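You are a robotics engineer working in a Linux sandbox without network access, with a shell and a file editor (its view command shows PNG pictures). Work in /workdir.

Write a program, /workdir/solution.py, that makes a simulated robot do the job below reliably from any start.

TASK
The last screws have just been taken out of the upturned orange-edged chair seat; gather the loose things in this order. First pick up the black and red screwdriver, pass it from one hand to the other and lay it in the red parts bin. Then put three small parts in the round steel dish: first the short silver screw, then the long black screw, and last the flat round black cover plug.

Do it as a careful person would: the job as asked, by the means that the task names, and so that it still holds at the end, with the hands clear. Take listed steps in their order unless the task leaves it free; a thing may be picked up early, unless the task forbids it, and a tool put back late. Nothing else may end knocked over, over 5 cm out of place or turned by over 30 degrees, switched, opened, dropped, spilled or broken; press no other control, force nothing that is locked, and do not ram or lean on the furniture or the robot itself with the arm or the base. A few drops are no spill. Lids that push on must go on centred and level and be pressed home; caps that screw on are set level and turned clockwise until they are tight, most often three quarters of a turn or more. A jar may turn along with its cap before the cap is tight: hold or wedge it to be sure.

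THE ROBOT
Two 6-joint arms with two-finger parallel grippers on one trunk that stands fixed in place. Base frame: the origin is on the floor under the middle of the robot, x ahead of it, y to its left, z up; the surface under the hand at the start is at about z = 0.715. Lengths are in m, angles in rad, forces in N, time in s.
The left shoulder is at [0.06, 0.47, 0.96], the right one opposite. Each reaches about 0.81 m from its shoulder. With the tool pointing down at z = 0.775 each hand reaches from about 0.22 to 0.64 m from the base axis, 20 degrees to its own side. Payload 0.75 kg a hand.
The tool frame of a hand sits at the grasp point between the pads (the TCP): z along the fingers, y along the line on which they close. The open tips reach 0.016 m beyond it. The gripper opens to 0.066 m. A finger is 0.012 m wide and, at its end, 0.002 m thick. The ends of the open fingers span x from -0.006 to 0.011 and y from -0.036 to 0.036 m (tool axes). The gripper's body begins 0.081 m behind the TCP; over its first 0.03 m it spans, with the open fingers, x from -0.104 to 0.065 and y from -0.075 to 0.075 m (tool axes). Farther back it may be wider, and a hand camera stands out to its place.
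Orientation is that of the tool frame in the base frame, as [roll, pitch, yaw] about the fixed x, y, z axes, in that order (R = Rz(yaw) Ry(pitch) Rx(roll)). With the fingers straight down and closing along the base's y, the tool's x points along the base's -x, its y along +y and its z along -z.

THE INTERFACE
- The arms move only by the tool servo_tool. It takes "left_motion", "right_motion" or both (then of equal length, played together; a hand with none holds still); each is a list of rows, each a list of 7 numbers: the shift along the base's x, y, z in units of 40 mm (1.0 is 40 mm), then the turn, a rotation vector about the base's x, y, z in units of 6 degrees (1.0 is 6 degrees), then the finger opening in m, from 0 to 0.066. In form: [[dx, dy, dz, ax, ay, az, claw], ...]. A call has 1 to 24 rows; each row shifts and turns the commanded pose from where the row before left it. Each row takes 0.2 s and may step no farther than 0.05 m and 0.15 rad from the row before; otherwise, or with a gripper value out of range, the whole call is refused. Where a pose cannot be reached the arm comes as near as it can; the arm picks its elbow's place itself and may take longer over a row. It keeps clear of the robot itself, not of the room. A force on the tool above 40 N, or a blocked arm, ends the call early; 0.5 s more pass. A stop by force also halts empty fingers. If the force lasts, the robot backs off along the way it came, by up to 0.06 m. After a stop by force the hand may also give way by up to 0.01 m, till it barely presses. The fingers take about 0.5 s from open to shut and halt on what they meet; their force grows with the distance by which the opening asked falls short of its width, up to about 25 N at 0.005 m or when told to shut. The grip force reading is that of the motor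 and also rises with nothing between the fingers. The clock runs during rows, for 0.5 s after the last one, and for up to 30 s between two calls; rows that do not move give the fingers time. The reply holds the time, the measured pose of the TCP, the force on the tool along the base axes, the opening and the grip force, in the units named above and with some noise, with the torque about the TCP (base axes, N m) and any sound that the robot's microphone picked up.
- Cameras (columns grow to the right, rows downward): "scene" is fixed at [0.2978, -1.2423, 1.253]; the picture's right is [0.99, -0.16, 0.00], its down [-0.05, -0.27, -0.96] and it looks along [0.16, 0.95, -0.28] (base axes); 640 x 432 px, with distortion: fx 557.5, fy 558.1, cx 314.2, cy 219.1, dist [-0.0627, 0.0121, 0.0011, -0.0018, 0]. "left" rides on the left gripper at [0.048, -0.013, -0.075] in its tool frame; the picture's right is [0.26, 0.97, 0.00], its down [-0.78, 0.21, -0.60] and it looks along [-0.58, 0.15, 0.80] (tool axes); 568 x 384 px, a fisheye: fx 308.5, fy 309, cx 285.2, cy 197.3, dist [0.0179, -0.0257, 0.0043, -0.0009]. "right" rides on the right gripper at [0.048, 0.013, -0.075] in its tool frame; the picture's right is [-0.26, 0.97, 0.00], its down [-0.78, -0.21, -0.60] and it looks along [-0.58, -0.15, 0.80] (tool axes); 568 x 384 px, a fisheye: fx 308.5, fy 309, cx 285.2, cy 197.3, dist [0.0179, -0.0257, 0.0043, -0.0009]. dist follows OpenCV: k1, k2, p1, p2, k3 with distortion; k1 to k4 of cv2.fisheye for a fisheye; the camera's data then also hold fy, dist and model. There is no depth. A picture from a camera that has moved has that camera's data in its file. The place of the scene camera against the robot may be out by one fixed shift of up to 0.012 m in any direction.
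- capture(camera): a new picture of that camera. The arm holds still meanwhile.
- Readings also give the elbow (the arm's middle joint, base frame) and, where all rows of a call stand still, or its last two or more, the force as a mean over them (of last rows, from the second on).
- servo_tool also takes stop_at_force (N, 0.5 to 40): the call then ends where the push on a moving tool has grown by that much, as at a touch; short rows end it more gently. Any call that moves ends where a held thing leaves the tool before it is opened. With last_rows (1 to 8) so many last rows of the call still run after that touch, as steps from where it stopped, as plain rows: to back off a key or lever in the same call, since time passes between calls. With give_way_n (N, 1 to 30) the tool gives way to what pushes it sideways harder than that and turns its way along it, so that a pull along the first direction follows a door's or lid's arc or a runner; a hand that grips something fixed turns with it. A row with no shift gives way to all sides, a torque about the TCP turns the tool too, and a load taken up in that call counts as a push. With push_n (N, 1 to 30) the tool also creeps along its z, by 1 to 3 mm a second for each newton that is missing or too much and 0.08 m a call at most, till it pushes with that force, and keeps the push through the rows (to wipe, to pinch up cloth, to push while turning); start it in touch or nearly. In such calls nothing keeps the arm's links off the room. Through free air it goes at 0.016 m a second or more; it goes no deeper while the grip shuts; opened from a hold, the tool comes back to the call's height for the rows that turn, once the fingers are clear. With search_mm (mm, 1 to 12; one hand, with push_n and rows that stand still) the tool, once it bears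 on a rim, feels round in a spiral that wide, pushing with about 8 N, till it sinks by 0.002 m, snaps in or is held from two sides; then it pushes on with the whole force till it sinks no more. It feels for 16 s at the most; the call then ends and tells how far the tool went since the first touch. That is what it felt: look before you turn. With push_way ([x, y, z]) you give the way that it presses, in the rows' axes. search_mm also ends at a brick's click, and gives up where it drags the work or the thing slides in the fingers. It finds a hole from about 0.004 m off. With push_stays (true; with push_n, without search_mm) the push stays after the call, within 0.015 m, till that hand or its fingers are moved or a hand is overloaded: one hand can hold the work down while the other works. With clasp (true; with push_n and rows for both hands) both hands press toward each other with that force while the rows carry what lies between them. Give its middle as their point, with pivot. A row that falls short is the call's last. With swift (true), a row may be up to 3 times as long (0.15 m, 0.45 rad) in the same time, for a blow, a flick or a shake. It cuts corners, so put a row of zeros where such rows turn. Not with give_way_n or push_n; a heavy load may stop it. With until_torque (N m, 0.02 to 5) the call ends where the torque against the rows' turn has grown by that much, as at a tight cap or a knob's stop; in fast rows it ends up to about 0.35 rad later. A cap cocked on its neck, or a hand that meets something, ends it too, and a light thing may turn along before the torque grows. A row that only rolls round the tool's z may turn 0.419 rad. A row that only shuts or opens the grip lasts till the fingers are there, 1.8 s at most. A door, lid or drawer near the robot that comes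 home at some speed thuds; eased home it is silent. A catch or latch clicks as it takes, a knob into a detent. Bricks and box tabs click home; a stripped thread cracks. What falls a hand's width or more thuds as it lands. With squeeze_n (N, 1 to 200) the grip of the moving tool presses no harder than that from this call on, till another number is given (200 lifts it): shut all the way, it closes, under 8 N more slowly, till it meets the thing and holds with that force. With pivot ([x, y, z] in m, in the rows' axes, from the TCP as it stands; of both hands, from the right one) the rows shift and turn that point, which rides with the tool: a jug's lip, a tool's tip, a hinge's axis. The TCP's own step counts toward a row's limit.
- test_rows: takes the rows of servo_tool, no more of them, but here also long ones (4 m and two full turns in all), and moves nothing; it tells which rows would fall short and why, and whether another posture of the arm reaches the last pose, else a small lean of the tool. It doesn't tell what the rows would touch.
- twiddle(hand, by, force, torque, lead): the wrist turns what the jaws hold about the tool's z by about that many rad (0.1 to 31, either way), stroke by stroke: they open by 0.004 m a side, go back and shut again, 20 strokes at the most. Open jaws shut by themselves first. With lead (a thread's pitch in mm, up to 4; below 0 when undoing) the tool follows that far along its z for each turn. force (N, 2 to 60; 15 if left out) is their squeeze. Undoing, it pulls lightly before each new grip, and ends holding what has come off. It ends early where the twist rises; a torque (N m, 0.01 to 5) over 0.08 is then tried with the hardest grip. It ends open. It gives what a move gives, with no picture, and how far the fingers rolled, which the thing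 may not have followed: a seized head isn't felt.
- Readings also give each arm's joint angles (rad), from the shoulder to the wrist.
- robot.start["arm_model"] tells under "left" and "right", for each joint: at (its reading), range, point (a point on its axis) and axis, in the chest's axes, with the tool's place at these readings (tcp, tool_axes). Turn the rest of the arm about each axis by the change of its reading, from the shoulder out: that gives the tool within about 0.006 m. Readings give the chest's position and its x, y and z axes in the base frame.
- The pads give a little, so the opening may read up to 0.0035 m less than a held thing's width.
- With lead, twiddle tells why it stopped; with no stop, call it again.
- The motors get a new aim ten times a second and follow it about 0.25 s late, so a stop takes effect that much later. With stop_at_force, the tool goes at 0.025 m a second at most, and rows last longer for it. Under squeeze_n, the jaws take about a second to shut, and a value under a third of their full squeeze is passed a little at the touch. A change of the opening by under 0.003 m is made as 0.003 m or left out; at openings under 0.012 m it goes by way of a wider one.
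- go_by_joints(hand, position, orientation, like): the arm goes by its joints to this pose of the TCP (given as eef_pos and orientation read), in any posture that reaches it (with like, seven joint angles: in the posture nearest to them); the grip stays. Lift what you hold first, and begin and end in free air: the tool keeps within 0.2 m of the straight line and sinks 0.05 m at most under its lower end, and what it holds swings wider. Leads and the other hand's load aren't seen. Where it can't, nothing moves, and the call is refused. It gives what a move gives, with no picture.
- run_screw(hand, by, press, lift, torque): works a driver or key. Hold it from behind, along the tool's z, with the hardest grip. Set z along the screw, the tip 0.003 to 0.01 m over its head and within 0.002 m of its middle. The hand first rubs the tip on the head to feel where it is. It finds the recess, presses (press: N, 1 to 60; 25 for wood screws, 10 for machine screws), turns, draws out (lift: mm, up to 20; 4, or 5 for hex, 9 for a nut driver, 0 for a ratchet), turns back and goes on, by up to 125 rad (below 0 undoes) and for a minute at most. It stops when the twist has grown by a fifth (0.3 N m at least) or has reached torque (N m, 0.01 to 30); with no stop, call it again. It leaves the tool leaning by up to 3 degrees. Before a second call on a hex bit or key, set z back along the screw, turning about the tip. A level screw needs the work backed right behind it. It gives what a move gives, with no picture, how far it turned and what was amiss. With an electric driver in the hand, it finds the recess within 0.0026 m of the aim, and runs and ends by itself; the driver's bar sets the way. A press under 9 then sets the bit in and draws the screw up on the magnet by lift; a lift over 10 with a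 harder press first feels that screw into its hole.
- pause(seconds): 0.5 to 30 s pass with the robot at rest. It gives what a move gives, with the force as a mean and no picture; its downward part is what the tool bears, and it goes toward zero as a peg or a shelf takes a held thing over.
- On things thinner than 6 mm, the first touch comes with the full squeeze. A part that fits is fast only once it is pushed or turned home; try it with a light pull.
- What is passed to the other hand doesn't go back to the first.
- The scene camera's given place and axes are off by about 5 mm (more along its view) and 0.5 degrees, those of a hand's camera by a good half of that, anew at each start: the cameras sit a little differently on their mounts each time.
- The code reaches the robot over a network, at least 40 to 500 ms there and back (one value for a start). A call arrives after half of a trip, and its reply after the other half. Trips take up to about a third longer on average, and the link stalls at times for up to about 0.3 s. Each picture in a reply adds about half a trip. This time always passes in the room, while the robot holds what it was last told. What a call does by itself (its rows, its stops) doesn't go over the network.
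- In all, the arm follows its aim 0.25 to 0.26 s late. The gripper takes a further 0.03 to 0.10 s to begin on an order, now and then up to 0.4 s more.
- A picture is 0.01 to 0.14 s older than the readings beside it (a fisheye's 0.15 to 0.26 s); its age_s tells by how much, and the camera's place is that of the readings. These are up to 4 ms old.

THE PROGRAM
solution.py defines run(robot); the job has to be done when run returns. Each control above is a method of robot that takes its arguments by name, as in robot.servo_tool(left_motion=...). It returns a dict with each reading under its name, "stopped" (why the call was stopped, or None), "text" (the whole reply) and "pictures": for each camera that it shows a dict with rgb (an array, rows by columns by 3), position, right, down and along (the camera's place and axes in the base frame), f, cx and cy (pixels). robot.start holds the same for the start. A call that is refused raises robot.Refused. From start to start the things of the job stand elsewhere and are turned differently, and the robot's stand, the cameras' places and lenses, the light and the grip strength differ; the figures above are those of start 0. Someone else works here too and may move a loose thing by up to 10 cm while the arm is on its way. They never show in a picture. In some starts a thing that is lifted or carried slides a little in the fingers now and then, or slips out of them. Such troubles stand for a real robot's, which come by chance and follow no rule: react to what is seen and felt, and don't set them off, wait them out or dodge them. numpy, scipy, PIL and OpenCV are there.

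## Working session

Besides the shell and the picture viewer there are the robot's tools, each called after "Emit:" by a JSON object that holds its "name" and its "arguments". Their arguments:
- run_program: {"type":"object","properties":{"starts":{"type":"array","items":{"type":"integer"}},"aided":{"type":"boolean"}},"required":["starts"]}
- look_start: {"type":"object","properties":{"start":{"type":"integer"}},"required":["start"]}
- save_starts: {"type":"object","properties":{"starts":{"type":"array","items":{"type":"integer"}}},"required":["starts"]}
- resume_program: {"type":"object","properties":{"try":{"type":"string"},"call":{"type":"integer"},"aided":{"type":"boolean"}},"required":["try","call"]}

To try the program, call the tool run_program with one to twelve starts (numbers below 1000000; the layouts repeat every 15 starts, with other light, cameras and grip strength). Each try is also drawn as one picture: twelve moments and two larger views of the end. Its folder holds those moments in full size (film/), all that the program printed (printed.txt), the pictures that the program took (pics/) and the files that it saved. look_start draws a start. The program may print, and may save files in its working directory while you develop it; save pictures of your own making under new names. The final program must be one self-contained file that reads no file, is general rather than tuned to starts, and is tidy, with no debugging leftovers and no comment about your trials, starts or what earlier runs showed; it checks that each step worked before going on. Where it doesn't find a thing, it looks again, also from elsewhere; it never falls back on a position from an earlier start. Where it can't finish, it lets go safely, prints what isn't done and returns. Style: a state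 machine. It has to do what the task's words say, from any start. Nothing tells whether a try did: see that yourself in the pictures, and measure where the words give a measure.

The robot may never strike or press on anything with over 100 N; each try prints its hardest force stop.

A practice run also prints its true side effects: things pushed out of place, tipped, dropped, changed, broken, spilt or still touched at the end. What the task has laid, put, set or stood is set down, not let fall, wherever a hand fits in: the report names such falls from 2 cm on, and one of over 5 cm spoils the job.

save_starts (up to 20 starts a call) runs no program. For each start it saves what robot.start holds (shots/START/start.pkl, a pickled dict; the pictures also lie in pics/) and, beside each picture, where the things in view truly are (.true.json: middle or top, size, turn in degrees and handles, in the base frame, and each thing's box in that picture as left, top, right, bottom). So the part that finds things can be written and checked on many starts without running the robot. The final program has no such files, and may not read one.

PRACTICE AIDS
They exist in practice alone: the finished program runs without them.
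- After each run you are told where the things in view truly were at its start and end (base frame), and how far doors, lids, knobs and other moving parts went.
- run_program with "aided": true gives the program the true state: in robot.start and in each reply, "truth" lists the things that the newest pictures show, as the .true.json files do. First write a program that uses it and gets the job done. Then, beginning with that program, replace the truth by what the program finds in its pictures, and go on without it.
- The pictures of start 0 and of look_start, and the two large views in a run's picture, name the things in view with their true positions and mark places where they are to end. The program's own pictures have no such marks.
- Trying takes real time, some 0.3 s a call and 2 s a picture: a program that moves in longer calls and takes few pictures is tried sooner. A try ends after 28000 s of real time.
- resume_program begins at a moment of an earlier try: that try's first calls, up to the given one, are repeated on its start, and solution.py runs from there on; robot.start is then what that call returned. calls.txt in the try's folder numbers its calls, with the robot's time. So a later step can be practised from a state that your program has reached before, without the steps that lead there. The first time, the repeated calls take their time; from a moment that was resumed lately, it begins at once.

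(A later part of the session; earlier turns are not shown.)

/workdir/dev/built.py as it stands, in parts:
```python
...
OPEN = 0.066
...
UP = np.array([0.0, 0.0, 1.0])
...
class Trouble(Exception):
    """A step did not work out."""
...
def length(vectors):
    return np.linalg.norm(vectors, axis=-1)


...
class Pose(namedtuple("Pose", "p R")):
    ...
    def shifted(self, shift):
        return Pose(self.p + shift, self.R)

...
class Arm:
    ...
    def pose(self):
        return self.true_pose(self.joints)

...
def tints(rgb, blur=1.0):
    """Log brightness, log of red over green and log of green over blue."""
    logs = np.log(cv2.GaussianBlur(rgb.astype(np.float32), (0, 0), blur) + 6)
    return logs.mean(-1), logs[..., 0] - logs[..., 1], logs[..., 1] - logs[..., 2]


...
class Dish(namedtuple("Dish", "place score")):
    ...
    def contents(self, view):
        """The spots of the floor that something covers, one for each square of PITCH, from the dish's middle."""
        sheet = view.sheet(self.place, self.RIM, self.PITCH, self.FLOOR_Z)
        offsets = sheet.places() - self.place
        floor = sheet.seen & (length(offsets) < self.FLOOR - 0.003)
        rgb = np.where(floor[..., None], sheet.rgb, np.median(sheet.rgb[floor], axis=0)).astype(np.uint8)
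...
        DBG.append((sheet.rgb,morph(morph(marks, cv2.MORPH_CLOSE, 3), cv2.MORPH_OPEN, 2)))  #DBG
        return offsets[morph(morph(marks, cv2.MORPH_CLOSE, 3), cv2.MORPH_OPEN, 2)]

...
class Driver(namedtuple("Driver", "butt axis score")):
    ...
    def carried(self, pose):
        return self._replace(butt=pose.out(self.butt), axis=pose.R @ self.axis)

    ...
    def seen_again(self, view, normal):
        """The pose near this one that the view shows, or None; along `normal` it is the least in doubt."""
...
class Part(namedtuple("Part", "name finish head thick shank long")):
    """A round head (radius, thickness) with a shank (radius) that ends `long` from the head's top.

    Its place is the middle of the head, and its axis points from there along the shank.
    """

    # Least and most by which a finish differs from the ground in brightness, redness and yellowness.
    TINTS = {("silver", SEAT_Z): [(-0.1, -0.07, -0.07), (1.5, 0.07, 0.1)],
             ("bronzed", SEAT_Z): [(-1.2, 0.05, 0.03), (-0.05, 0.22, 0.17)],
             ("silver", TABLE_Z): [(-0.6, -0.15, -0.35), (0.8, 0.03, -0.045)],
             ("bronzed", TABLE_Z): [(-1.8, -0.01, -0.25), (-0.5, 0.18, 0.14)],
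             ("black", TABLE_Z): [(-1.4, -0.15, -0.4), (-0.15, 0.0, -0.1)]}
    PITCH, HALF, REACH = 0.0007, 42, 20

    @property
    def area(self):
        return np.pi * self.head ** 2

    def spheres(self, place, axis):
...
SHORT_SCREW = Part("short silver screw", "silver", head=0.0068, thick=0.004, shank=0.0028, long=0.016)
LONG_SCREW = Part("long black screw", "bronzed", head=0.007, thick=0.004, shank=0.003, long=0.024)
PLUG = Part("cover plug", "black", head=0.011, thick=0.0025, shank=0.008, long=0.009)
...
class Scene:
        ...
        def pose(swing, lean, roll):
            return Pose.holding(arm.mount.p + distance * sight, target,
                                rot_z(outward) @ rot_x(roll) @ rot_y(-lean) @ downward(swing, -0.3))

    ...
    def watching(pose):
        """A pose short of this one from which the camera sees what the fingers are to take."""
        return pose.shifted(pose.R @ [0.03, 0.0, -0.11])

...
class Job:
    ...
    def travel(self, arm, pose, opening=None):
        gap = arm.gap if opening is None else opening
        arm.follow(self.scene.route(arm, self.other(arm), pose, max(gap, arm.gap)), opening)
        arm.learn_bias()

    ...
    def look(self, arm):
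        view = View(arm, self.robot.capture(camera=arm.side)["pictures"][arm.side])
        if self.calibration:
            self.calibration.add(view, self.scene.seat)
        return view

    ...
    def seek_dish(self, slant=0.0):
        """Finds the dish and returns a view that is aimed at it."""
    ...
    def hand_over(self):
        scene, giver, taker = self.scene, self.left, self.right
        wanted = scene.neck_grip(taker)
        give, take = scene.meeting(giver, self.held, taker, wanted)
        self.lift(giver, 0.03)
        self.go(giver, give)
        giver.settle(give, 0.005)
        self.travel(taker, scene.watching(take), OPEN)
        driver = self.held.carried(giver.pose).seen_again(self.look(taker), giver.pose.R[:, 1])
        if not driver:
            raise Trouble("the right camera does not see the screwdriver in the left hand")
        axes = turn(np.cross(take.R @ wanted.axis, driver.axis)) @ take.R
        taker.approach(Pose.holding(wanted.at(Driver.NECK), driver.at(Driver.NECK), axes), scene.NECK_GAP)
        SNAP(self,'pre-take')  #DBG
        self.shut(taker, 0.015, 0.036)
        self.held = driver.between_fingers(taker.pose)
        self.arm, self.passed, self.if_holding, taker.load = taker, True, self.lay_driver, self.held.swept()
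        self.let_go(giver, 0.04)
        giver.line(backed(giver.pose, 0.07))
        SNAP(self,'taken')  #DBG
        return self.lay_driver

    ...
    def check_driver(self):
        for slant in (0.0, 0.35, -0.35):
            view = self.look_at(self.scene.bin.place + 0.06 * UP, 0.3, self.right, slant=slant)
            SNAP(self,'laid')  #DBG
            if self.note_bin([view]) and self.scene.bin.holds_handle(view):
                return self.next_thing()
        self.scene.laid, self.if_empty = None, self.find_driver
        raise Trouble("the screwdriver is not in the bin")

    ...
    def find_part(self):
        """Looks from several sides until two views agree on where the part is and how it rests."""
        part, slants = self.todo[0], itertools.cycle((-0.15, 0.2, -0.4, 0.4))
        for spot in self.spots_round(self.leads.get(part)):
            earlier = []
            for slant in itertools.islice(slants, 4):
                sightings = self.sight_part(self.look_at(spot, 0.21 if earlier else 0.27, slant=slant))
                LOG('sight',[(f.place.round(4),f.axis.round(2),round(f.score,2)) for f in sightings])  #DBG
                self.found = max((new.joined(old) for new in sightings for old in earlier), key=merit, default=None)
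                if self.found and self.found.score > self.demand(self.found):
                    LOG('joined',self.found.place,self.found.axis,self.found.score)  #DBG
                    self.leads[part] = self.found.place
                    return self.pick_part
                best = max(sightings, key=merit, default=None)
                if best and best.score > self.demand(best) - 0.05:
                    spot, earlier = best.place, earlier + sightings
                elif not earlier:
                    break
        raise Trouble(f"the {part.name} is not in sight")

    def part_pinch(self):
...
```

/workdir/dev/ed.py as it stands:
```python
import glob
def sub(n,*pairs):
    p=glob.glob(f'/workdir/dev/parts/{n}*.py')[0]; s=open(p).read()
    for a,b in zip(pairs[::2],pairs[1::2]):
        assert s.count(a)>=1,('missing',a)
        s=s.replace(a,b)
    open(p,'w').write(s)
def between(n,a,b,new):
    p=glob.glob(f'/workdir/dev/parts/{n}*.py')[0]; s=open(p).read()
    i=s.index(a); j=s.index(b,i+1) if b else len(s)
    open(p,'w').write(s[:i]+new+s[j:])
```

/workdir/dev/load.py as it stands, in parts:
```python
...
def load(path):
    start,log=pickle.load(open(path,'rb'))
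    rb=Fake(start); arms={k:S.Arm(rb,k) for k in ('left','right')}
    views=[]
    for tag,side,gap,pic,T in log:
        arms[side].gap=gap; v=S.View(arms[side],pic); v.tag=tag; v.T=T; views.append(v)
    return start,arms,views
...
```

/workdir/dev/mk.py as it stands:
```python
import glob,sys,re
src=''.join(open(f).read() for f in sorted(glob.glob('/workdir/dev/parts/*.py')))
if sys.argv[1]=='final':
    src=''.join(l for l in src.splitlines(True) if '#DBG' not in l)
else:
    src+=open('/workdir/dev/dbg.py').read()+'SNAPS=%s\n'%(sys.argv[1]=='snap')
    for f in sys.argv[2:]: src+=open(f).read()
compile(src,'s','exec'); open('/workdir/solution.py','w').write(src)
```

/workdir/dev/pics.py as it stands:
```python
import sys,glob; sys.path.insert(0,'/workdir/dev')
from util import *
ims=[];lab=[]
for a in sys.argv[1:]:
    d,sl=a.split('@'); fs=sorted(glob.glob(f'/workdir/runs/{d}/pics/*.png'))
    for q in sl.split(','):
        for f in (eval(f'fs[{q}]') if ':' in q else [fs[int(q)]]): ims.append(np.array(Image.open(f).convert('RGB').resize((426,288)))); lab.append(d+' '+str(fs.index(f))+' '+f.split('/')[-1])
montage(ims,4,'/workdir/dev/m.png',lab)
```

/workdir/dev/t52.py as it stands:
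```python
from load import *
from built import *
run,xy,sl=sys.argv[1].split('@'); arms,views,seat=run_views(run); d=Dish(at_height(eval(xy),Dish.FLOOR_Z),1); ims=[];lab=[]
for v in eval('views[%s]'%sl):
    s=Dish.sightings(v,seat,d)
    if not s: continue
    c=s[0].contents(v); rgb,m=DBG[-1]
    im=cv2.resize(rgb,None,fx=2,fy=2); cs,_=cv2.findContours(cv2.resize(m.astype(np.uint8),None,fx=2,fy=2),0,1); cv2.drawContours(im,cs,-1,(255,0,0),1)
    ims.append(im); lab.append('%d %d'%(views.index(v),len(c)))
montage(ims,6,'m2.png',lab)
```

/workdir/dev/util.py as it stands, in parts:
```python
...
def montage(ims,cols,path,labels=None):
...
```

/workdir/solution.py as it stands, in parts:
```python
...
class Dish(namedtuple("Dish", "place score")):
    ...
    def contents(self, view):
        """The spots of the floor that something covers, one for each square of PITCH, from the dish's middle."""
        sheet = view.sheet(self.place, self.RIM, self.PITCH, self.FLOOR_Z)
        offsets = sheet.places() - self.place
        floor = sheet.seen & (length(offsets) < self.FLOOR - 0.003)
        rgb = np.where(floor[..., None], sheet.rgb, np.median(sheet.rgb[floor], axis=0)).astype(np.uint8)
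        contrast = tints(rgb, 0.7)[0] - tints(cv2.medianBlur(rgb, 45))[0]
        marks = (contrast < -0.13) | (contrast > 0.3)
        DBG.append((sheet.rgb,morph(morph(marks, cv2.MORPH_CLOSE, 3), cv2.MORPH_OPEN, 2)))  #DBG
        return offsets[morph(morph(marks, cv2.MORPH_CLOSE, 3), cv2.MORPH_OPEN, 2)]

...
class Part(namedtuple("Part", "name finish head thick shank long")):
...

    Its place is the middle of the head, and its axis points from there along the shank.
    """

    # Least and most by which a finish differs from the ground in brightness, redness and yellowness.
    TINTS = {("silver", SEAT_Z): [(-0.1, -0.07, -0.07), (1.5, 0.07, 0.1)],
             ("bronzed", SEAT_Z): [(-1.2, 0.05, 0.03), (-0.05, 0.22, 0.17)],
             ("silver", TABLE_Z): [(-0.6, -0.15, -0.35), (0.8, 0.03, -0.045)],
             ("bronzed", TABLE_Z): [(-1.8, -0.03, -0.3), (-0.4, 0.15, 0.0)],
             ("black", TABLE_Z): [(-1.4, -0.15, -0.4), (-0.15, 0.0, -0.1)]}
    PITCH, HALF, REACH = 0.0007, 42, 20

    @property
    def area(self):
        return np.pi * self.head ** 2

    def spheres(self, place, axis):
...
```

```bash
cd /workdir/dev && export OMP_NUM_THREADS=1 && python - <<'E'
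from ed import *
sub('40','[(-1.8, -0.03, -0.3), (-0.4, 0.15, 0.0)]','[(-1.8, -0.01, -0.25), (-0.5, 0.18, 0.14)]',
'''        contrast = tints(rgb, 0.7)[0] - tints(cv2.medianBlur(rgb, 45))[0]
        marks = (contrast < -0.13) | (contrast > 0.3)
''','''        light, _, yellow = np.subtract(tints(rgb, 0.7), tints(cv2.medianBlur(rgb, 45)))
        marks = (light < -0.13) | (light > 0.3) | (yellow < -0.1)
''')
E
python - <<'E'
from load import *
from built import *
o=pickle.load(open('ta.pkl','rb'))+pickle.load(open('tb.pkl','rb')); ims=[];lab=[]
for r in o:
    part=(SHORT_SCREW,LONG_SCREW,PLUG)[r[2]]; lo,hi=map(np.array,Part.TINTS[part.finish,r[3]]); mg=np.array([.1,.015,.02])
    if ((r[5]<lo+mg)|(r[5]>hi-mg)).any(): print(r[:3],round(r[3],2),round(r[4],2),r[5].round(2)); ims.append(cv2.resize(r[6],(128,128))); lab.append(r[0][-2:]+' %d'%r[1])
montage(ims,12,'m.png',lab)
E
python t52.py 039_start73@0.325,-0.161@26:32
```

```text
('027_start45', 22, 0) 0.71 0.91 [-0.44 -0.02 -0.06]
('027_start55', 30, 0) 0.71 0.87 [-0.73  0.05 -0.04]
('029_start54', 25, 0) 0.79 0.83 [-0.32  0.12  0.08]
('029_start54', 55, 0) 0.79 0.82 [-0.38  0.14  0.09]
('031_start60', 23, 0) 0.71 0.87 [-0.46 -0.02 -0.06]
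('031_start66', 25, 0) 0.71 0.88 [-0.41 -0.02 -0.06]
('029_start48', 26, 0) 0.79 0.86 [-0.    0.01  0.01]
('029_start48', 27, 0) 0.79 0.8 [-0.1   0.01  0.01]
('030_start54', 27, 0) 0.79 0.9 [0.21 0.06 0.05]
('039_start85', 82, 0) 0.71 0.82 [-0.73  0.05 -0.02]
```

View /workdir/dev/m.png

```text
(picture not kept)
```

View /workdir/dev/m2.png

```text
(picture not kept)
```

```bash
cd /workdir/dev && export OMP_NUM_THREADS=1 && python - <<'E'
from ed import *
sub('60','''                    break
        raise Trouble(f"the {part.name} is not in sight")''','''                    break
        if length((self.leads.get(part, np.inf) - self.scene.dish.place)[:2]) < Dish.RIM:
            self.if_empty = self.check_part
        raise Trouble(f"the {part.name} is not in sight")''',
'''        for slant in (0.0, 0.35, -0.35):
            view = self.seek_dish(slant)''','''        for slant in 0.4 * np.sin(self.setbacks + np.array([0.0, 2.1, -2.1])):
            view = self.seek_dish(slant)''')
E
for r in 039_start84 032_start69; do grep -a "meet \|seen_again\|meeting\|TROUBLE" ../runs/$r/log.txt | sed 's/  */ /g' | cut -c1-200; done; grep -ah "seen_again" ../runs/03[129]*/log.txt | sed 's/  */ /g;s/^[^]]*] seen_again//' | awk '{gsub(/[\[\]]/," "); printf "%.0f %.0f %.0f %.2f %.2f | ",$1,$2,$3,$4,$5}'; python pics.py 039_start84@15:19 032_start69@15:19
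```

```text
[46 133] cheapest Scene.meeting.<locals>.cost 1.09 [ 0.513 0.006 0.881 -0.024 0.109 -0.014 2.482] 5978
[46 133] meet a.joints [0.55 0.94 1.16 1.37 1.3 2.7 ] [ 0.56 0.88 1.23 1.58 0.85 -0.51]
[52 180] seen_again [-0.0448 -8.2409 84.2168] [0.5796 0.2369]
[52 180] TROUBLE the right camera does not see the screwdriver in the left hand
[53 183] cheapest Scene.meeting.<locals>.cost 1.07 [ 0.49 0.012 0.876 3.307 -0.001 -0.022 -2.514] 5978
[53 183] meet a.joints [ 0.61 0.79 1.46 2.45 0.46 -1.15] [ 0.59 0.86 1.34 1.74 0.86 -0.62]
[60 238] seen_again [-2.4676 3.3331 29.0689] [0.7092 0.5914]
[46 123] cheapest Scene.meeting.<locals>.cost 1.04 [ 0.515 -0.005 0.881 0.047 0.122 -0.034 2.44 ] 4900
[46 123] meet a.joints [0.57 0.93 1.16 1.41 1.22 2.7 ] [ 0.54 0.88 1.2 1.48 0.89 -0.47]
[53 171] seen_again [-1.4843 -7.3921 30.6918] [0.5878 0.3019]
[53 171] TROUBLE the right camera does not see the screwdriver in the left hand
[54 173] cheapest Scene.meeting.<locals>.cost 1.03 [ 0.515 0.011 0.874 3.216 -0.018 -0.017 -2.475] 5488
[54 173] meet a.joints [ 0.56 0.89 1.26 2.1 0.47 -0.87] [ 0.58 0.88 1.29 1.75 0.78 -0.61]
[61 226] seen_again [0.2874 5.0796 8.7178] [0.7465 0.5587]
3 4 18 0.76 0.62 | -4 -2 -68 0.65 0.79 | -3 -7 -25 0.66 0.44 | -0 7 30 0.72 0.67 | -4 7 40 0.81 0.62 | 6 2 25 0.61 0.74 | 1 4 29 0.80 0.58 | -0 3 3 0.84 0.53 | 2 3 37 0.78 0.68 | -2 5 21 0.81 0.52 | 1 4 -4 0.87 0.49 | 3 3 12 0.82 0.55 | -1 -7 31 0.59 0.30 | 0 5 9 0.75 0.56 | 2 3 8 0.75 0.45 | 1 4 41 0.82 0.56 | 2 5 15 0.74 0.58 | -9 -3 34 0.58 0.59 | -2 -7 -33 0.69 0.52 | -1 4 38 0.74 0.57 | 2 3 24 0.88 0.52 | 4 2 32 0.66 0.74 | 2 3 2 0.79 0.70 | 1 4 -6 0.82 0.51 | -2 7 -5 0.80 0.47 | -1 5 31 0.74 0.55 | -0 5 43 0.74 0.62 | -1 7 -11 0.74 0.66 | -0 5 22 0.82 0.54 | 1 3 19 0.88 0.57 | -0 -8 84 0.58 0.24 | -2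 3 29 0.71 0.59 | 3 6 12 0.79 0.48 | -0 0 -4 0.76 0.57 | 
```

View /workdir/dev/m.png

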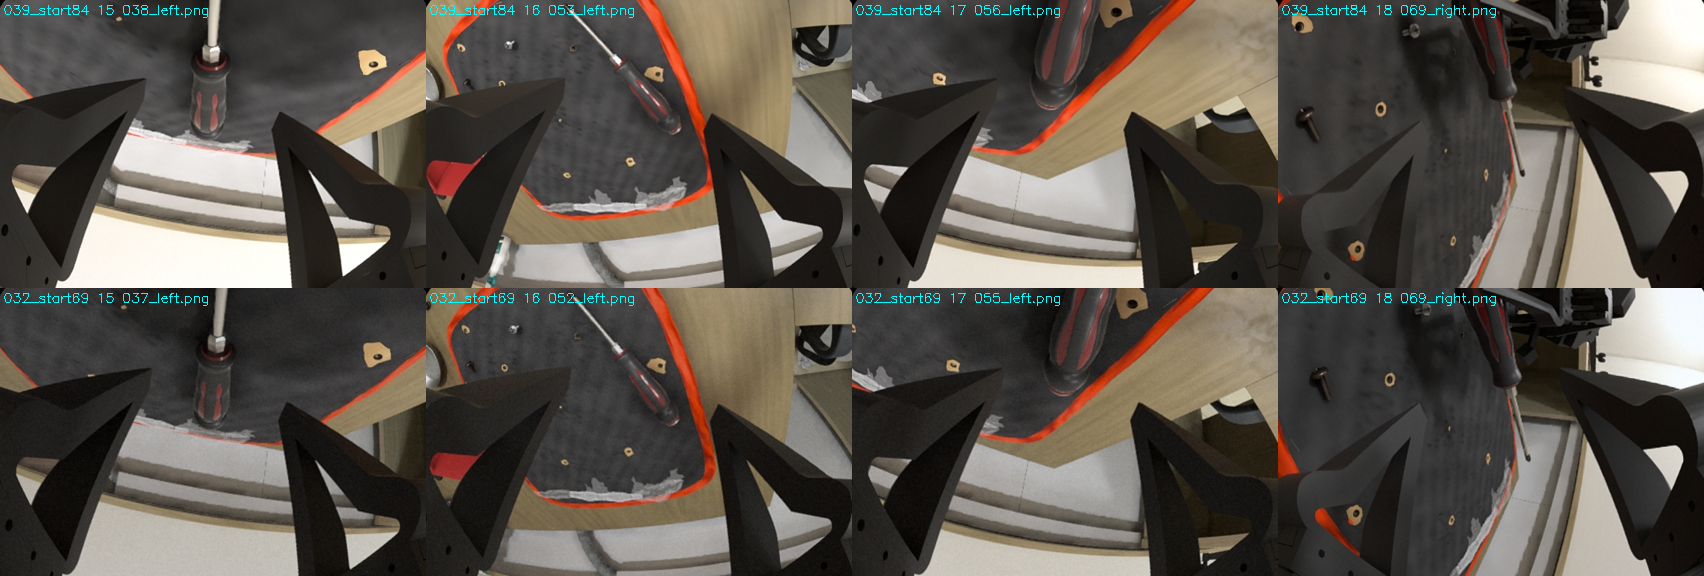

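```bash
cd /workdir/dev && python - <<'E'
from ed import *
sub('60','''        self.travel(taker, scene.watching(take), OPEN)
        driver = self.held.carried(giver.pose).seen_again(self.look(taker), giver.pose.R[:, 1])
        if not driver:
            raise''','''        for higher in (0.0, 0.05):
            self.travel(taker, scene.watching(take).shifted(higher * UP), OPEN)
            driver = self.held.carried(giver.pose).seen_again(self.look(taker), giver.pose.R[:, 1])
            if driver:
                break
        else:
            raise''')
E
python mk.py log
```

```text
(no output)
```

Emit:
{"name": "run_program", "arguments": {"starts": [73,84,87,88,89,90,99,100]}}

```text
start 73: the program ran to its end; ended at 430 s after 163 calls; force stops 0; side effects: none; picture: runs/040_start73/film.png
truly, at the start (base frame, m): cross-head screwdriver middle [0.557, 0.268, 0.808], turned -172.0 degrees; parts bin middle [0.639, -0.237, 0.777], turned 138.0 degrees; short screw middle [0.391, 0.2, 0.802], turned -90.0 degrees; parts dish middle [0.32, -0.159, 0.727], turned 67.0 degrees; long screw middle [0.41, 0.08, 0.8], turned -90.0 degrees; cover plug middle [0.268, 0.033, 0.719], turned -167.0 degrees; front left wheel pair middle [0.4, 0.918, 0.964], turned to 0.0 degrees (shut 0.0, open 360.0); castor middle [0.423, 0.933, 0.965], turned -70.0 degrees; washer middle [0.291, -0.25, 0.716], turned -90.0 degrees; castor middle [0.343, 1.025, 0.965], turned -120.0 degrees; front right wheel pair middle [0.316, 1.032, 0.964], turned to 0.0 degrees (shut 0.0, open 360.0); front right castor hole middle [0.637, 0.903, 0.981], turned to 0.0 degrees (shut 0.0, open 360.0)
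truly, at the end (base frame, m): cross-head screwdriver middle [0.62, -0.23, 0.805], turned 151.0 degrees; parts bin middle [0.648, -0.241, 0.778], turned 138.0 degrees; short screw middle [0.323, -0.182, 0.727], turned -122.0 degrees; parts dish middle [0.32, -0.159, 0.727], turned 67.0 degrees; long screw middle [0.31, -0.141, 0.724], turned -99.0 degrees; cover plug middle [0.341, -0.161, 0.723], turned 177.0 degrees; washer middle [0.291, -0.25, 0.716], turned -90.0 degrees; chair seat middle [0.575, 0.21, 0.763], turned -90.0 degrees; seat plate middle [0.645, -0.635, 0.746], turned -90.0 degrees
truly, parts that move: front left wheel pair turns from 0 (shut) to 360 (open) degrees: 0 at the start, 0 to 0 on the way, 0 at the end; front right wheel pair turns from 0 (shut) to 360 (open) degrees: 0 at the start, 0 to 0 on the way, 0 at the end; front right castor hole turns from 0 (shut) to 360 (open) degrees: 0 at the start, 0 to 0 on the way, 0 at the end; front left plate hole slides from 0 (shut) to 0 (open) mm: -0 at the start, -0.1 to -0 on the way, -0.1 at the end; front right plate hole slides from 0 (shut) to 0 (open) mm: -0 at the start, -0.1 to -0 on the way, -0.1 at the end; front left armrest hole slides from 0 (shut) to 0 (open) mm: -0 at the start, -0.1 to -0 on the way, -0.1 at the end; back right armrest hole slides from 0 (shut) to 0 (open) mm: -0 at the start, -0.1 to -0 on the way, -0.1 at the end; front right armrest hole slides from 0 (shut) to 0 (open) mm: -0 at the start, -0.1 to -0 on the way, -0.1 at the end
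All put away.

start 84: the program ran to its end; ended at 400 s after 140 calls; force stops 0; side effects: none; picture: runs/040_start84/film.png
truly, at the start (base frame, m): cross-head screwdriver middle [0.616, 0.071, 0.808], turned -172.0 degrees; parts bin middle [0.603, -0.369, 0.777], turned 163.0 degrees; short screw middle [0.45, 0.003, 0.802], turned -90.0 degrees; parts dish middle [0.4, -0.338, 0.727], turned -59.0 degrees; long screw middle [0.469, -0.117, 0.8], turned -90.0 degrees; cover plug middle [0.284, -0.248, 0.719], turned 73.0 degrees; front left wheel pair middle [0.4, 0.918, 0.964], turned to 0.0 degrees (shut 0.0, open 360.0); castor middle [0.423, 0.934, 0.965], turned -70.0 degrees
truly, at the end (base frame, m): cross-head screwdriver middle [0.606, -0.357, 0.76], turned 76.0 degrees; parts bin middle [0.603, -0.369, 0.778], turned 163.0 degrees; short screw middle [0.388, -0.367, 0.724], turned -70.0 degrees; parts dish middle [0.402, -0.336, 0.727], turned -59.0 degrees; long screw middle [0.398, -0.317, 0.724], turned -67.0 degrees; cover plug middle [0.416, -0.351, 0.723], turned 48.0 degrees; washer middle [0.35, -0.447, 0.716], turned -90.0 degrees; back left armrest hole middle [0.572, 0.175, 0.787], slid to -0.0002 (shut 0.0, open 0.0); seat plate middle [0.645, -0.635, 0.746], turned -90.0 degrees
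truly, parts that move: front left wheel pair turns from 0 (shut) to 360 (open) degrees: 0 at the start, 0 to 0 on the way, 0 at the end; front left plate hole slides from 0 (shut) to 0 (open) mm: -0 at the start, -0.2 to -0 on the way, -0.2 at the end; front left armrest hole slides from 0 (shut) to 0 (open) mm: -0 at the start, -0 to -0 on the way, -0 at the end; front right plate hole slides from 0 (shut) to 0 (open) mm: -0 at the start, -0.2 to -0 on the way, -0.2 at the end; front right armrest hole slides from 0 (shut) to 0 (open) mm: -0 at the start, -0.2 to -0 on the way, -0.2 at the end; tilt tension knob turns from 0 (shut) to 720 (open) degrees: 0 at the start, 0 to 0 on the way, 0 at the end; back left armrest hole slides from 0 (shut) to 0 (open) mm: -0 at the start, -0.2 to -0 on the way, -0.2 at the end; swivel seat turns from 0 (shut) to 360 (open) degrees: 0 at the start, 0 to 0 on the way, 0 at the end
All put away.

start 87: the program ran to its end; ended at 597 s after 221 calls; force stops 0; side effects: none; picture: runs/040_start87/film.png
truly, at the start (base frame, m): cross-head screwdriver middle [0.534, 0.268, 0.808], turned -172.0 degrees; parts bin middle [0.602, -0.271, 0.777], turned -171.0 degrees; short screw middle [0.368, 0.2, 0.802], turned -90.0 degrees; parts dish middle [0.39, -0.213, 0.727], turned -55.0 degrees; long screw middle [0.387, 0.08, 0.8], turned -90.0 degrees; cover plug middle [0.229, 0.05, 0.719], turned 177.0 degrees; front left wheel pair middle [0.35, 0.918, 0.964], turned to 0.0 degrees (shut 0.0, open 360.0); castor middle [0.373, 0.933, 0.965], turned -70.0 degrees; front right castor hole middle [0.587, 0.903, 0.981], turned to 0.0 degrees (shut 0.0, open 360.0); castor middle [0.293, 1.025, 0.965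], turned -120.0 degrees; front right wheel pair middle [0.266, 1.032, 0.964], turned to 0.0 degrees (shut 0.0, open 360.0); washer middle [0.268, -0.25, 0.716], turned -90.0 degrees
truly, at the end (base frame, m): cross-head screwdriver middle [0.624, -0.3, 0.791], turned -82.0 degrees; parts bin middle [0.602, -0.27, 0.778], turned -171.0 degrees; short screw middle [0.394, -0.2, 0.724], turned -124.0 degrees; parts dish middle [0.39, -0.213, 0.727], turned -55.0 degrees; long screw middle [0.39, -0.236, 0.724], turned 137.0 degrees; cover plug middle [0.367, -0.21, 0.723], turned 104.0 degrees; washer middle [0.268, -0.25, 0.716], turned -90.0 degrees; seat plate middle [0.595, -0.635, 0.746], turned -90.0 degrees; tilt tension knob middle [0.647, -0.635, 0.764], turned to 0.0 degrees (shut 0.0, open 720.0); chair seat middle [0.552, 0.21, 0.763], turned -90.0 degrees
truly, parts that move: front left wheel pair turns from 0 (shut) to 360 (open) degrees: 0 at the start, 0 to 0 on the way, 0 at the end; front right castor hole turns from 0 (shut) to 360 (open) degrees: 0 at the start, 0 to 0 on the way, 0 at the end; front right wheel pair turns from 0 (shut) to 360 (open) degrees: 0 at the start, 0 to 0 on the way, 0 at the end; front left armrest hole slides from 0 (shut) to 0 (open) mm: -0 at the start, -0 to -0 on the way, -0 at the end; tilt tension knob turns from 0 (shut) to 720 (open) degrees: 0 at the start, 0 to 0 on the way, 0 at the end; front right armrest hole slides from 0 (shut) to 0 (open) mm: -0 at the start, -0 to -0 on the way, -0 at the end; front left plate hole slides from 0 (shut) to 0 (open) mm: -0 at the start, -0 to -0 on the way, -0 at the end; front right plate hole slides from 0 (shut) to 0 (open) mm: -0 at the start, -0 to -0 on the way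, -0 at the end
lay_part: the right arm stopped short (stopped in row 11 (right hand): the held thing left the tool; the commanded pose is now the measured one)
check_part: the long black screw is not in the dish
All put away.

start 88: the program ran to its end; ended at 477 s after 163 calls; force stops 0; side effects: none; picture: runs/040_start88/film.png
truly, at the start (base frame, m): cross-head screwdriver middle [0.557, 0.268, 0.808], turned -172.0 degrees; parts bin middle [0.639, -0.237, 0.777], turned 139.0 degrees; short screw middle [0.391, 0.2, 0.802], turned -90.0 degrees; parts dish middle [0.32, -0.159, 0.727], turned 67.0 degrees; long screw middle [0.41, 0.08, 0.8], turned -90.0 degrees; cover plug middle [0.268, 0.033, 0.719], turned -166.0 degrees; front left wheel pair middle [0.4, 0.918, 0.964], turned to 0.0 degrees (shut 0.0, open 360.0); castor middle [0.423, 0.934, 0.965], turned -70.0 degrees; castor middle [0.343, 1.025, 0.965], turned -120.0 degrees; front right wheel pair middle [0.316, 1.032, 0.964], turned to 0.0 degrees (shut 0.0, open 360.0); washer middle [0.291, -0.25, 0.716], turned -90.0 degrees; front right castor hole middle [0.637, 0.903, 0.981], turned to 0.0 degrees (shut 0.0, open 360.0)
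truly, at the end (base frame, m): cross-head screwdriver middle [0.635, -0.271, 0.79], turned -130.0 degrees; parts bin middle [0.64, -0.235, 0.778], turned 139.0 degrees; short screw middle [0.337, -0.173, 0.727], turned -113.0 degrees; parts dish middle [0.319, -0.161, 0.727], turned 67.0 degrees; long screw middle [0.303, -0.15, 0.724], turned -21.0 degrees; cover plug middle [0.332, -0.143, 0.723], turned -175.0 degrees; washer middle [0.291, -0.25, 0.716], turned -90.0 degrees; chair seat middle [0.575, 0.21, 0.763], turned -90.0 degrees; seat plate middle [0.645, -0.635, 0.746], turned -90.0 degrees
truly, parts that move: front left wheel pair turns from 0 (shut) to 360 (open) degrees: 0 at the start, 0 to 0 on the way, 0 at the end; front right wheel pair turns from 0 (shut) to 360 (open) degrees: 0 at the start, 0 to 0 on the way, 0 at the end; front right castor hole turns from 0 (shut) to 360 (open) degrees: 0 at the start, 0 to 0 on the way, 0 at the end; front left plate hole slides from 0 (shut) to 0 (open) mm: -0 at the start, -0.1 to -0 on the way, -0.1 at the end; front right plate hole slides from 0 (shut) to 0 (open) mm: -0 at the start, -0.1 to -0 on the way, -0.1 at the end; front left armrest hole slides from 0 (shut) to 0 (open) mm: -0 at the start, -0.1 to -0 on the way, -0.1 at the end; back right armrest hole slides from 0 (shut) to 0 (open) mm: -0 at the start, -0.1 to -0 on the way, -0.1 at the end; front right armrest hole slides from 0 (shut) to 0 (open) mm: -0 at the start, -0.2 to -0 on the way, -0.2 at the end
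pick_part: the right fingers shut to 0 mm, which is no proper hold
All put away.

start 89: the program ran to its end; ended at 382 s after 140 calls; force stops 0; side effects: none; picture: runs/040_start89/film.png
truly, at the start (base frame, m): cross-head screwdriver middle [0.616, 0.143, 0.808], turned -172.0 degrees; parts bin middle [0.606, -0.389, 0.777], turned 57.0 degrees; short screw middle [0.45, 0.075, 0.802], turned -90.0 degrees; parts dish middle [0.383, -0.253, 0.727], turned -93.0 degrees; long screw middle [0.469, -0.045, 0.8], turned -90.0 degrees; cover plug middle [0.299, -0.134, 0.719], turned -163.0 degrees; front left wheel pair middle [0.4, 0.868, 0.964], turned to 0.0 degrees (shut 0.0, open 360.0); castor middle [0.423, 0.884, 0.965], turned -70.0 degrees; front right castor hole middle [0.637, 0.853, 0.981], turned to 0.0 degrees (shut 0.0, open 360.0); castor middle [0.343, 0.975, 0.965], turned -120.0 degrees; front right wheel pair middle [0.316, 0.982, 0.964], turned to 0.0 degrees (shut 0.0, open 360.0); washer middle [0.35, -0.375, 0.716], turned -90.0 degrees
truly, at the end (base frame, m): cross-head screwdriver middle [0.613, -0.41, 0.761], turned -22.0 degrees; parts bin middle [0.606, -0.389, 0.778], turned 57.0 degrees; short screw middle [0.367, -0.25, 0.727], turned -69.0 degrees; parts dish middle [0.384, -0.253, 0.727], turned -93.0 degrees; long screw middle [0.407, -0.251, 0.724], turned -57.0 degrees; cover plug middle [0.376, -0.276, 0.723], turned -153.0 degrees; washer middle [0.35, -0.375, 0.716], turned -90.0 degrees; back left armrest hole middle [0.572, 0.247, 0.787], slid to -0.0002 (shut 0.0, open 0.0); front left wheel pair middle [0.4, 0.868, 0.964], turned to 0.0 degrees (shut 0.0, open 360.0); castor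 middle [0.423, 0.884, 0.965], turned -70.0 degrees
truly, parts that move: front left wheel pair turns from 0 (shut) to 360 (open) degrees: 0 at the start, 0 to 0 on the way, 0 at the end; front right castor hole turns from 0 (shut) to 360 (open) degrees: 0 at the start, 0 to 0 on the way, 0 at the end; front right wheel pair turns from 0 (shut) to 360 (open) degrees: 0 at the start, 0 to 0 on the way, 0 at the end; front left armrest hole slides from 0 (shut) to 0 (open) mm: -0 at the start, -0 to -0 on the way, -0 at the end; front left plate hole slides from 0 (shut) to 0 (open) mm: -0 at the start, -0.2 to -0 on the way, -0.2 at the end; front right plate hole slides from 0 (shut) to 0 (open) mm: -0 at the start, -0.2 to -0 on the way, -0.2 at the end; back right armrest hole slides from 0 (shut) to 0 (open) mm: -0 at the start, -0.2 to -0 on the way, -0.2 at the end; front right armrest hole slides from 0 (shut) to 0 (open) mm: -0 at the start, -0.2 to -0 on the way, -0.2 at the end
All put away.

start 90: the program ran to its end; ended at 445 s after 175 calls; force stops 0; side effects: none; picture: runs/040_start90/film.png
truly, at the start (base frame, m): cross-head screwdriver middle [0.61, 0.218, 0.808], turned -172.0 degrees; parts bin middle [0.678, -0.238, 0.777], turned -153.0 degrees; short screw middle [0.444, 0.15, 0.802], turned -90.0 degrees; parts dish middle [0.358, -0.21, 0.727], turned 178.0 degrees; long screw middle [0.463, 0.03, 0.8], turned -90.0 degrees; cover plug middle [0.323, -0.032, 0.719], turned -94.0 degrees; front left wheel pair middle [0.45, 0.868, 0.964], turned to 0.0 degrees (shut 0.0, open 360.0); castor middle [0.473, 0.883, 0.965], turned -70.0 degrees; front right wheel pair middle [0.366, 0.982, 0.964], turned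 to 0.0 degrees (shut 0.0, open 360.0); castor middle [0.393, 0.975, 0.965], turned -120.0 degrees; washer middle [0.344, -0.3, 0.716], turned -90.0 degrees; front right castor hole middle [0.687, 0.853, 0.981], turned to 0.0 degrees (shut 0.0, open 360.0)
truly, at the end (base frame, m): cross-head screwdriver middle [0.689, -0.2, 0.806], turned 28.0 degrees; parts bin middle [0.676, -0.239, 0.778], turned -153.0 degrees; short screw middle [0.343, -0.228, 0.724], turned 147.0 degrees; parts dish middle [0.358, -0.21, 0.727], turned 178.0 degrees; long screw middle [0.374, -0.218, 0.724], turned -78.0 degrees; cover plug middle [0.348, -0.193, 0.723], turned -107.0 degrees; washer middle [0.344, -0.3, 0.716], turned -90.0 degrees; front left wheel pair middle [0.45, 0.868, 0.964], turned to 0.0 degrees (shut 0.0, open 360.0); castor middle [0.473, 0.883, 0.965], turned -70.0 degrees
truly, parts that move: front left wheel pair turns from 0 (shut) to 360 (open) degrees: 0 at the start, 0 to 0 on the way, 0 at the end; front right wheel pair turns from 0 (shut) to 360 (open) degrees: 0 at the start, 0 to 0 on the way, 0 at the end; front right castor hole turns from 0 (shut) to 360 (open) degrees: 0 at the start, 0 to 0 on the way, 0 at the end; front left armrest hole slides from 0 (shut) to 0 (open) mm: -0 at the start, -0 to -0 on the way, -0 at the end; front right plate hole slides from 0 (shut) to 0 (open) mm: -0 at the start, -0 to -0 on the way, -0 at the end; front right armrest hole slides from 0 (shut) to 0 (open) mm: -0 at the start, -0 to -0 on the way, -0 at the end; back right armrest hole slides from 0 (shut) to 0 (open) mm: -0 at the start, -0 to -0 on the way, -0 at the end; front left plate hole slides from 0 (shut) to 0 (open) mm: -0 at the start, -0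 to -0 on the way, -0 at the end
lay_part: the right arm stopped short (stopped in row 12 (right hand): the held thing left the tool; the commanded pose is now the measured one)
check_part: the long black screw is not in the dish
All put away.

start 99: the program ran to its end; ended at 390 s after 145 calls; force stops 0; side effects: none; picture: runs/040_start99/film.png
truly, at the start (base frame, m): cross-head screwdriver middle [0.616, 0.071, 0.808], turned -172.0 degrees; parts bin middle [0.603, -0.369, 0.777], turned 163.0 degrees; short screw middle [0.45, 0.003, 0.802], turned -90.0 degrees; parts dish middle [0.4, -0.338, 0.727], turned -59.0 degrees; long screw middle [0.469, -0.117, 0.8], turned -90.0 degrees; cover plug middle [0.284, -0.248, 0.719], turned 73.0 degrees; chair seat middle [0.634, 0.013, 0.763], turned -90.0 degrees; washer middle [0.35, -0.447, 0.716], turned -90.0 degrees
truly, at the end (base frame, m): cross-head screwdriver middle [0.596, -0.353, 0.76], turned 72.0 degrees; parts bin middle [0.603, -0.369, 0.778], turned 163.0 degrees; short screw middle [0.432, -0.331, 0.724], turned -74.0 degrees; parts dish middle [0.4, -0.338, 0.727], turned -59.0 degrees; long screw middle [0.4, -0.353, 0.724], turned -72.0 degrees; cover plug middle [0.387, -0.324, 0.723], turned 55.0 degrees; washer middle [0.35, -0.447, 0.716], turned -90.0 degrees; back left armrest hole middle [0.572, 0.175, 0.787], slid to -0.0002 (shut 0.0, open 0.0); seat plate middle [0.645, -0.635, 0.746], turned -90.0 degrees
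truly, parts that move: front left plate hole slides from 0 (shut) to 0 (open) mm: -0 at the start, -0.2 to -0 on the way, -0.2 at the end; front left armrest hole slides from 0 (shut) to 0 (open) mm: -0 at the start, -0.1 to -0 on the way, -0.1 at the end; front right plate hole slides from 0 (shut) to 0 (open) mm: -0 at the start, -0.2 to -0 on the way, -0.2 at the end; front right armrest hole slides from 0 (shut) to 0 (open) mm: -0 at the start, -0.2 to -0 on the way, -0.2 at the end; tilt tension knob turns from 0 (shut) to 720 (open) degrees: 0 at the start, 0 to 0 on the way, 0 at the end; back left armrest hole slides from 0 (shut) to 0 (open) mm: -0 at the start, -0.2 to -0 on the way, -0.2 at the end; swivel seat turns from 0 (shut) to 360 (open) degrees: 0 at the start, 0 to 0 on the way, 0 at the end; back right armrest hole slides from 0 (shut) to 0 (open) mm: -0.2 at the start, -0.2 to -0.2 on the way, -0.2 at the end
All put away.

start 100: the program ran to its end; ended at 457 s after 168 calls; force stops 0; side effects: none; picture: runs/040_start100/film.png
truly, at the start (base frame, m): cross-head screwdriver middle [0.566, 0.304, 0.808], turned -172.0 degrees; parts bin middle [0.677, -0.263, 0.777], turned 30.0 degrees; short screw middle [0.4, 0.236, 0.802], turned -90.0 degrees; parts dish middle [0.378, -0.121, 0.727], turned -84.0 degrees; long screw middle [0.419, 0.116, 0.8], turned -90.0 degrees; cover plug middle [0.222, -0.02, 0.719], turned -83.0 degrees; washer middle [0.3, -0.214, 0.716], turned -90.0 degrees; chair seat middle [0.584, 0.246, 0.763], turned -90.0 degrees
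truly, at the end (base frame, m): cross-head screwdriver middle [0.681, -0.208, 0.807], turned 29.0 degrees; parts bin middle [0.677, -0.263, 0.778], turned 30.0 degrees; short screw middle [0.358, -0.127, 0.727], turned -137.0 degrees; parts dish middle [0.377, -0.121, 0.727], turned -84.0 degrees; long screw middle [0.392, -0.119, 0.724], turned 139.0 degrees; cover plug middle [0.368, -0.098, 0.723], turned -54.0 degrees; washer middle [0.3, -0.214, 0.716], turned -90.0 degrees; seat plate middle [0.595, -0.635, 0.746], turned -90.0 degrees; chair seat middle [0.584, 0.246, 0.763], turned -90.0 degrees; tilt tension knob middle [0.647, -0.635, 0.764], turned to 0.0 degrees (shut 0.0, open 720.0)
truly, parts that move: front left wheel pair turns from 0 (shut) to 360 (open) degrees: 0 at the start, 0 to 0 on the way, 0 at the end; tilt tension knob turns from 0 (shut) to 720 (open) degrees: 0 at the start, 0 to 0 on the way, 0 at the end; front right armrest hole slides from 0 (shut) to 0 (open) mm: -0 at the start, -0.1 to -0 on the way, -0.1 at the end; front left plate hole slides from 0 (shut) to 0 (open) mm: -0 at the start, -0.1 to -0 on the way, -0.1 at the end; front right plate hole slides from 0 (shut) to 0 (open) mm: -0 at the start, -0.1 to -0 on the way, -0.1 at the end; back right armrest hole slides from 0 (shut) to 0 (open) mm: -0 at the start, -0.1 to -0 on the way, -0.1 at the end; front left armrest hole slides from 0 (shut) to 0 (open) mm: -0 at the start, -0.1 to -0 on the way, -0.1 at the end; back left armrest hole slides from 0 (shut) to 0 (open) mm: -0 at the start, -0.1 to -0 on the way, -0.1 at the end
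All put away.
```

```bash
cd /workdir/runs && f(){ sed 's/array//g;s/np.float..//g;s/  */ /g' | cut -c1-170; }; sed -n '/STATE lay_driver/,/STATE find_part/p' 040_start73/log.txt | f | head -24; echo == 88; grep -a -B16 -A8 "TROUBLE" 040_start88/log.txt | grep -av cheapest | f; for r in 87 90; do echo == $r; grep -a -B12 "TROUBLE the right arm" 040_start$r/log.txt | grep -av cheapest| f; done
```

```text
[46 146] STATE lay_driver
[47 146] bin change 0
[47 146] cheapest Scene.lookout.<locals>.cost 0.23 [-0.102 0.477 0.007] 546
[51 157] bin agree 0.616
[51 157] bin (([ 0.7008, -0.1738, 0.715 ]), 139, 1)
[51 157] cheapest Scene.lookout.<locals>.cost 0.28 [0.026 0.53 0.318] 630
[53 161] bin None
[53 161] cheapest Scene.lookout.<locals>.cost 0.63 [ 0.689 0.723 -0.309] 672
[55 165] bin agree 0.853
[55 165] bin (([ 0.6636, -0.2501, 0.715 ]), 146, 1)
[55 165] cheapest Scene.lookout.<locals>.cost 0.16 [-0.151 0.389 -0.321] 504
[57 169] bin agree 0.954
[57 169] bin (([ 0.7014, -0.1977, 0.715 ]), -41, 2)
[57 169] cheapest Scene.plan_laying.<locals>.<lambda> 0.35 [ 3.034 0.085 0.117 0.161 0.02 0. -0.664] 7154
[59 201] bin change 0
[59 201] rest [ 0.6295 -0.2384 0.8032] [148.2764 42.8383]
[60 201] sag [0.1109 0.0443 0.0003]
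[62 204] sag [0.107 0.0518 0.0003]
[64 210] arc err [-1.133 -1.8727 -0.7943] 19
[65 212] arc err [ 0.2605 -1.3164 2.2476] 15
[66 214] arc err [ 0.4479 -0.5184 4.1323] 4
[68 219] STATE check_driver
[68 219] cheapest Scene.lookout.<locals>.cost 0.38 [-0.123 0.615 -0.009] 546
[70 223] bin agree 1.0
== 88
[126 392] STATE find_part
[128 396] sight [(([0.2698, 0.0316, 0.7162]), ([0., 0., 1.]), (0.97))]
[130 400] sight [(([0.27 , 0.0316, 0.7162]), ([0., 0., 1.]), (0.94))]
[130 400] joined [0.2699 0.0316 0.7162] [0. 0. 1.] 0.9539509168227179
[130 400] STATE pick_part
[132 405] shift [-0.289 0.2465 0. ] 1
[133 408] approach 0.03 [1. 1.2 3. ]
[134 410] approach 0.01 [0.5 0.4 2.8]
[135 412] approach 0.0 [-0.5 -1.2 -2.5]
[136 414] approach + [0.2 3.5 2.7]
[137 416] approach + [-0.6 -0.3 -1.8]
[138 418] approach + [-0. -1.8 -2.6]
[139 421] gap right 0.0
[141 426] TROUBLE the right fingers shut to 0 mm, which is no proper hold
[141 426] STATE recover
[142 427] STATE find_part
[144 430] sight [(([ 0.2996, -0.0497, 0.7162]), ([0., 0., 1.]), (0.98))]
[146 434] sight [(([ 0.2989, -0.0493, 0.7162]), ([0., 0., 1.]), (0.86)), (([ 0.2327, -0.0173, 0.7162]), ([0., 0., 1.]), (0.83))]
[146 434] joined [ 0.2993 -0.0495 0.7162] [0. 0. 1.] 0.9104085389545807
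[146 434] STATE pick_part
== 87
[113 333] sight [(([0.3789, 0.08 , 0.8019]), ([ 0.97, 0.17, -0.2 ]), (0.93))]
[113 333] joined [0.3789 0.0821 0.8019] [ 0.9806 0. -0.1961] 0.9324060303621
[113 333] STATE pick_part
[115 338] shift [-1.9953 0.2439 0. ] 1
[116 342] approach 0.03 [-1.1 -2.2 -3.4]
[117 344] approach 0.01 [0.8 1.5 1.5]
[118 346] approach 0.0 [-1.3 0.2 -0.7]
[119 349] gap right 0.0122
[120 351] STATE lay_part
[121 355] !! stopped in row 11 (right hand): the held thing left the tool; the commanded pose is now the measured one ["right joints allow a turn about the tool's z of: [
[121 355] TROUBLE the right arm stopped short (stopped in row 11 (right hand): the held thing left the tool; the commanded pose is now the measured one)
== 90
[113 317] sight [(([0.4542, 0.0319, 0.8019]), ([ 0.97, 0.17, -0.2 ]), (0.93))]
[113 317] joined [0.4542 0.0321 0.8019] [ 0.9657 0.1703 -0.1961] 0.9197096435853119
[113 317] STATE pick_part
[115 322] shift [-0.4718 0.9612 0. ] 1
[116 325] approach 0.03 [-1.6 -2.9 -2.4]
[117 327] approach 0.01 [-0.9 2. 0.3]
[118 328] approach 0.0 [-0.3 0.1 0.1]
[119 331] gap right 0.0122
[120 333] STATE lay_part
[121 337] !! stopped in row 12 (right hand): the held thing left the tool; the commanded pose is now the measured one ["right joints allow a turn about the tool's z of: [
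[121 337] TROUBLE the right arm stopped short (stopped in row 12 (right hand): the held thing left the tool; the commanded pose is now the measured one)
```

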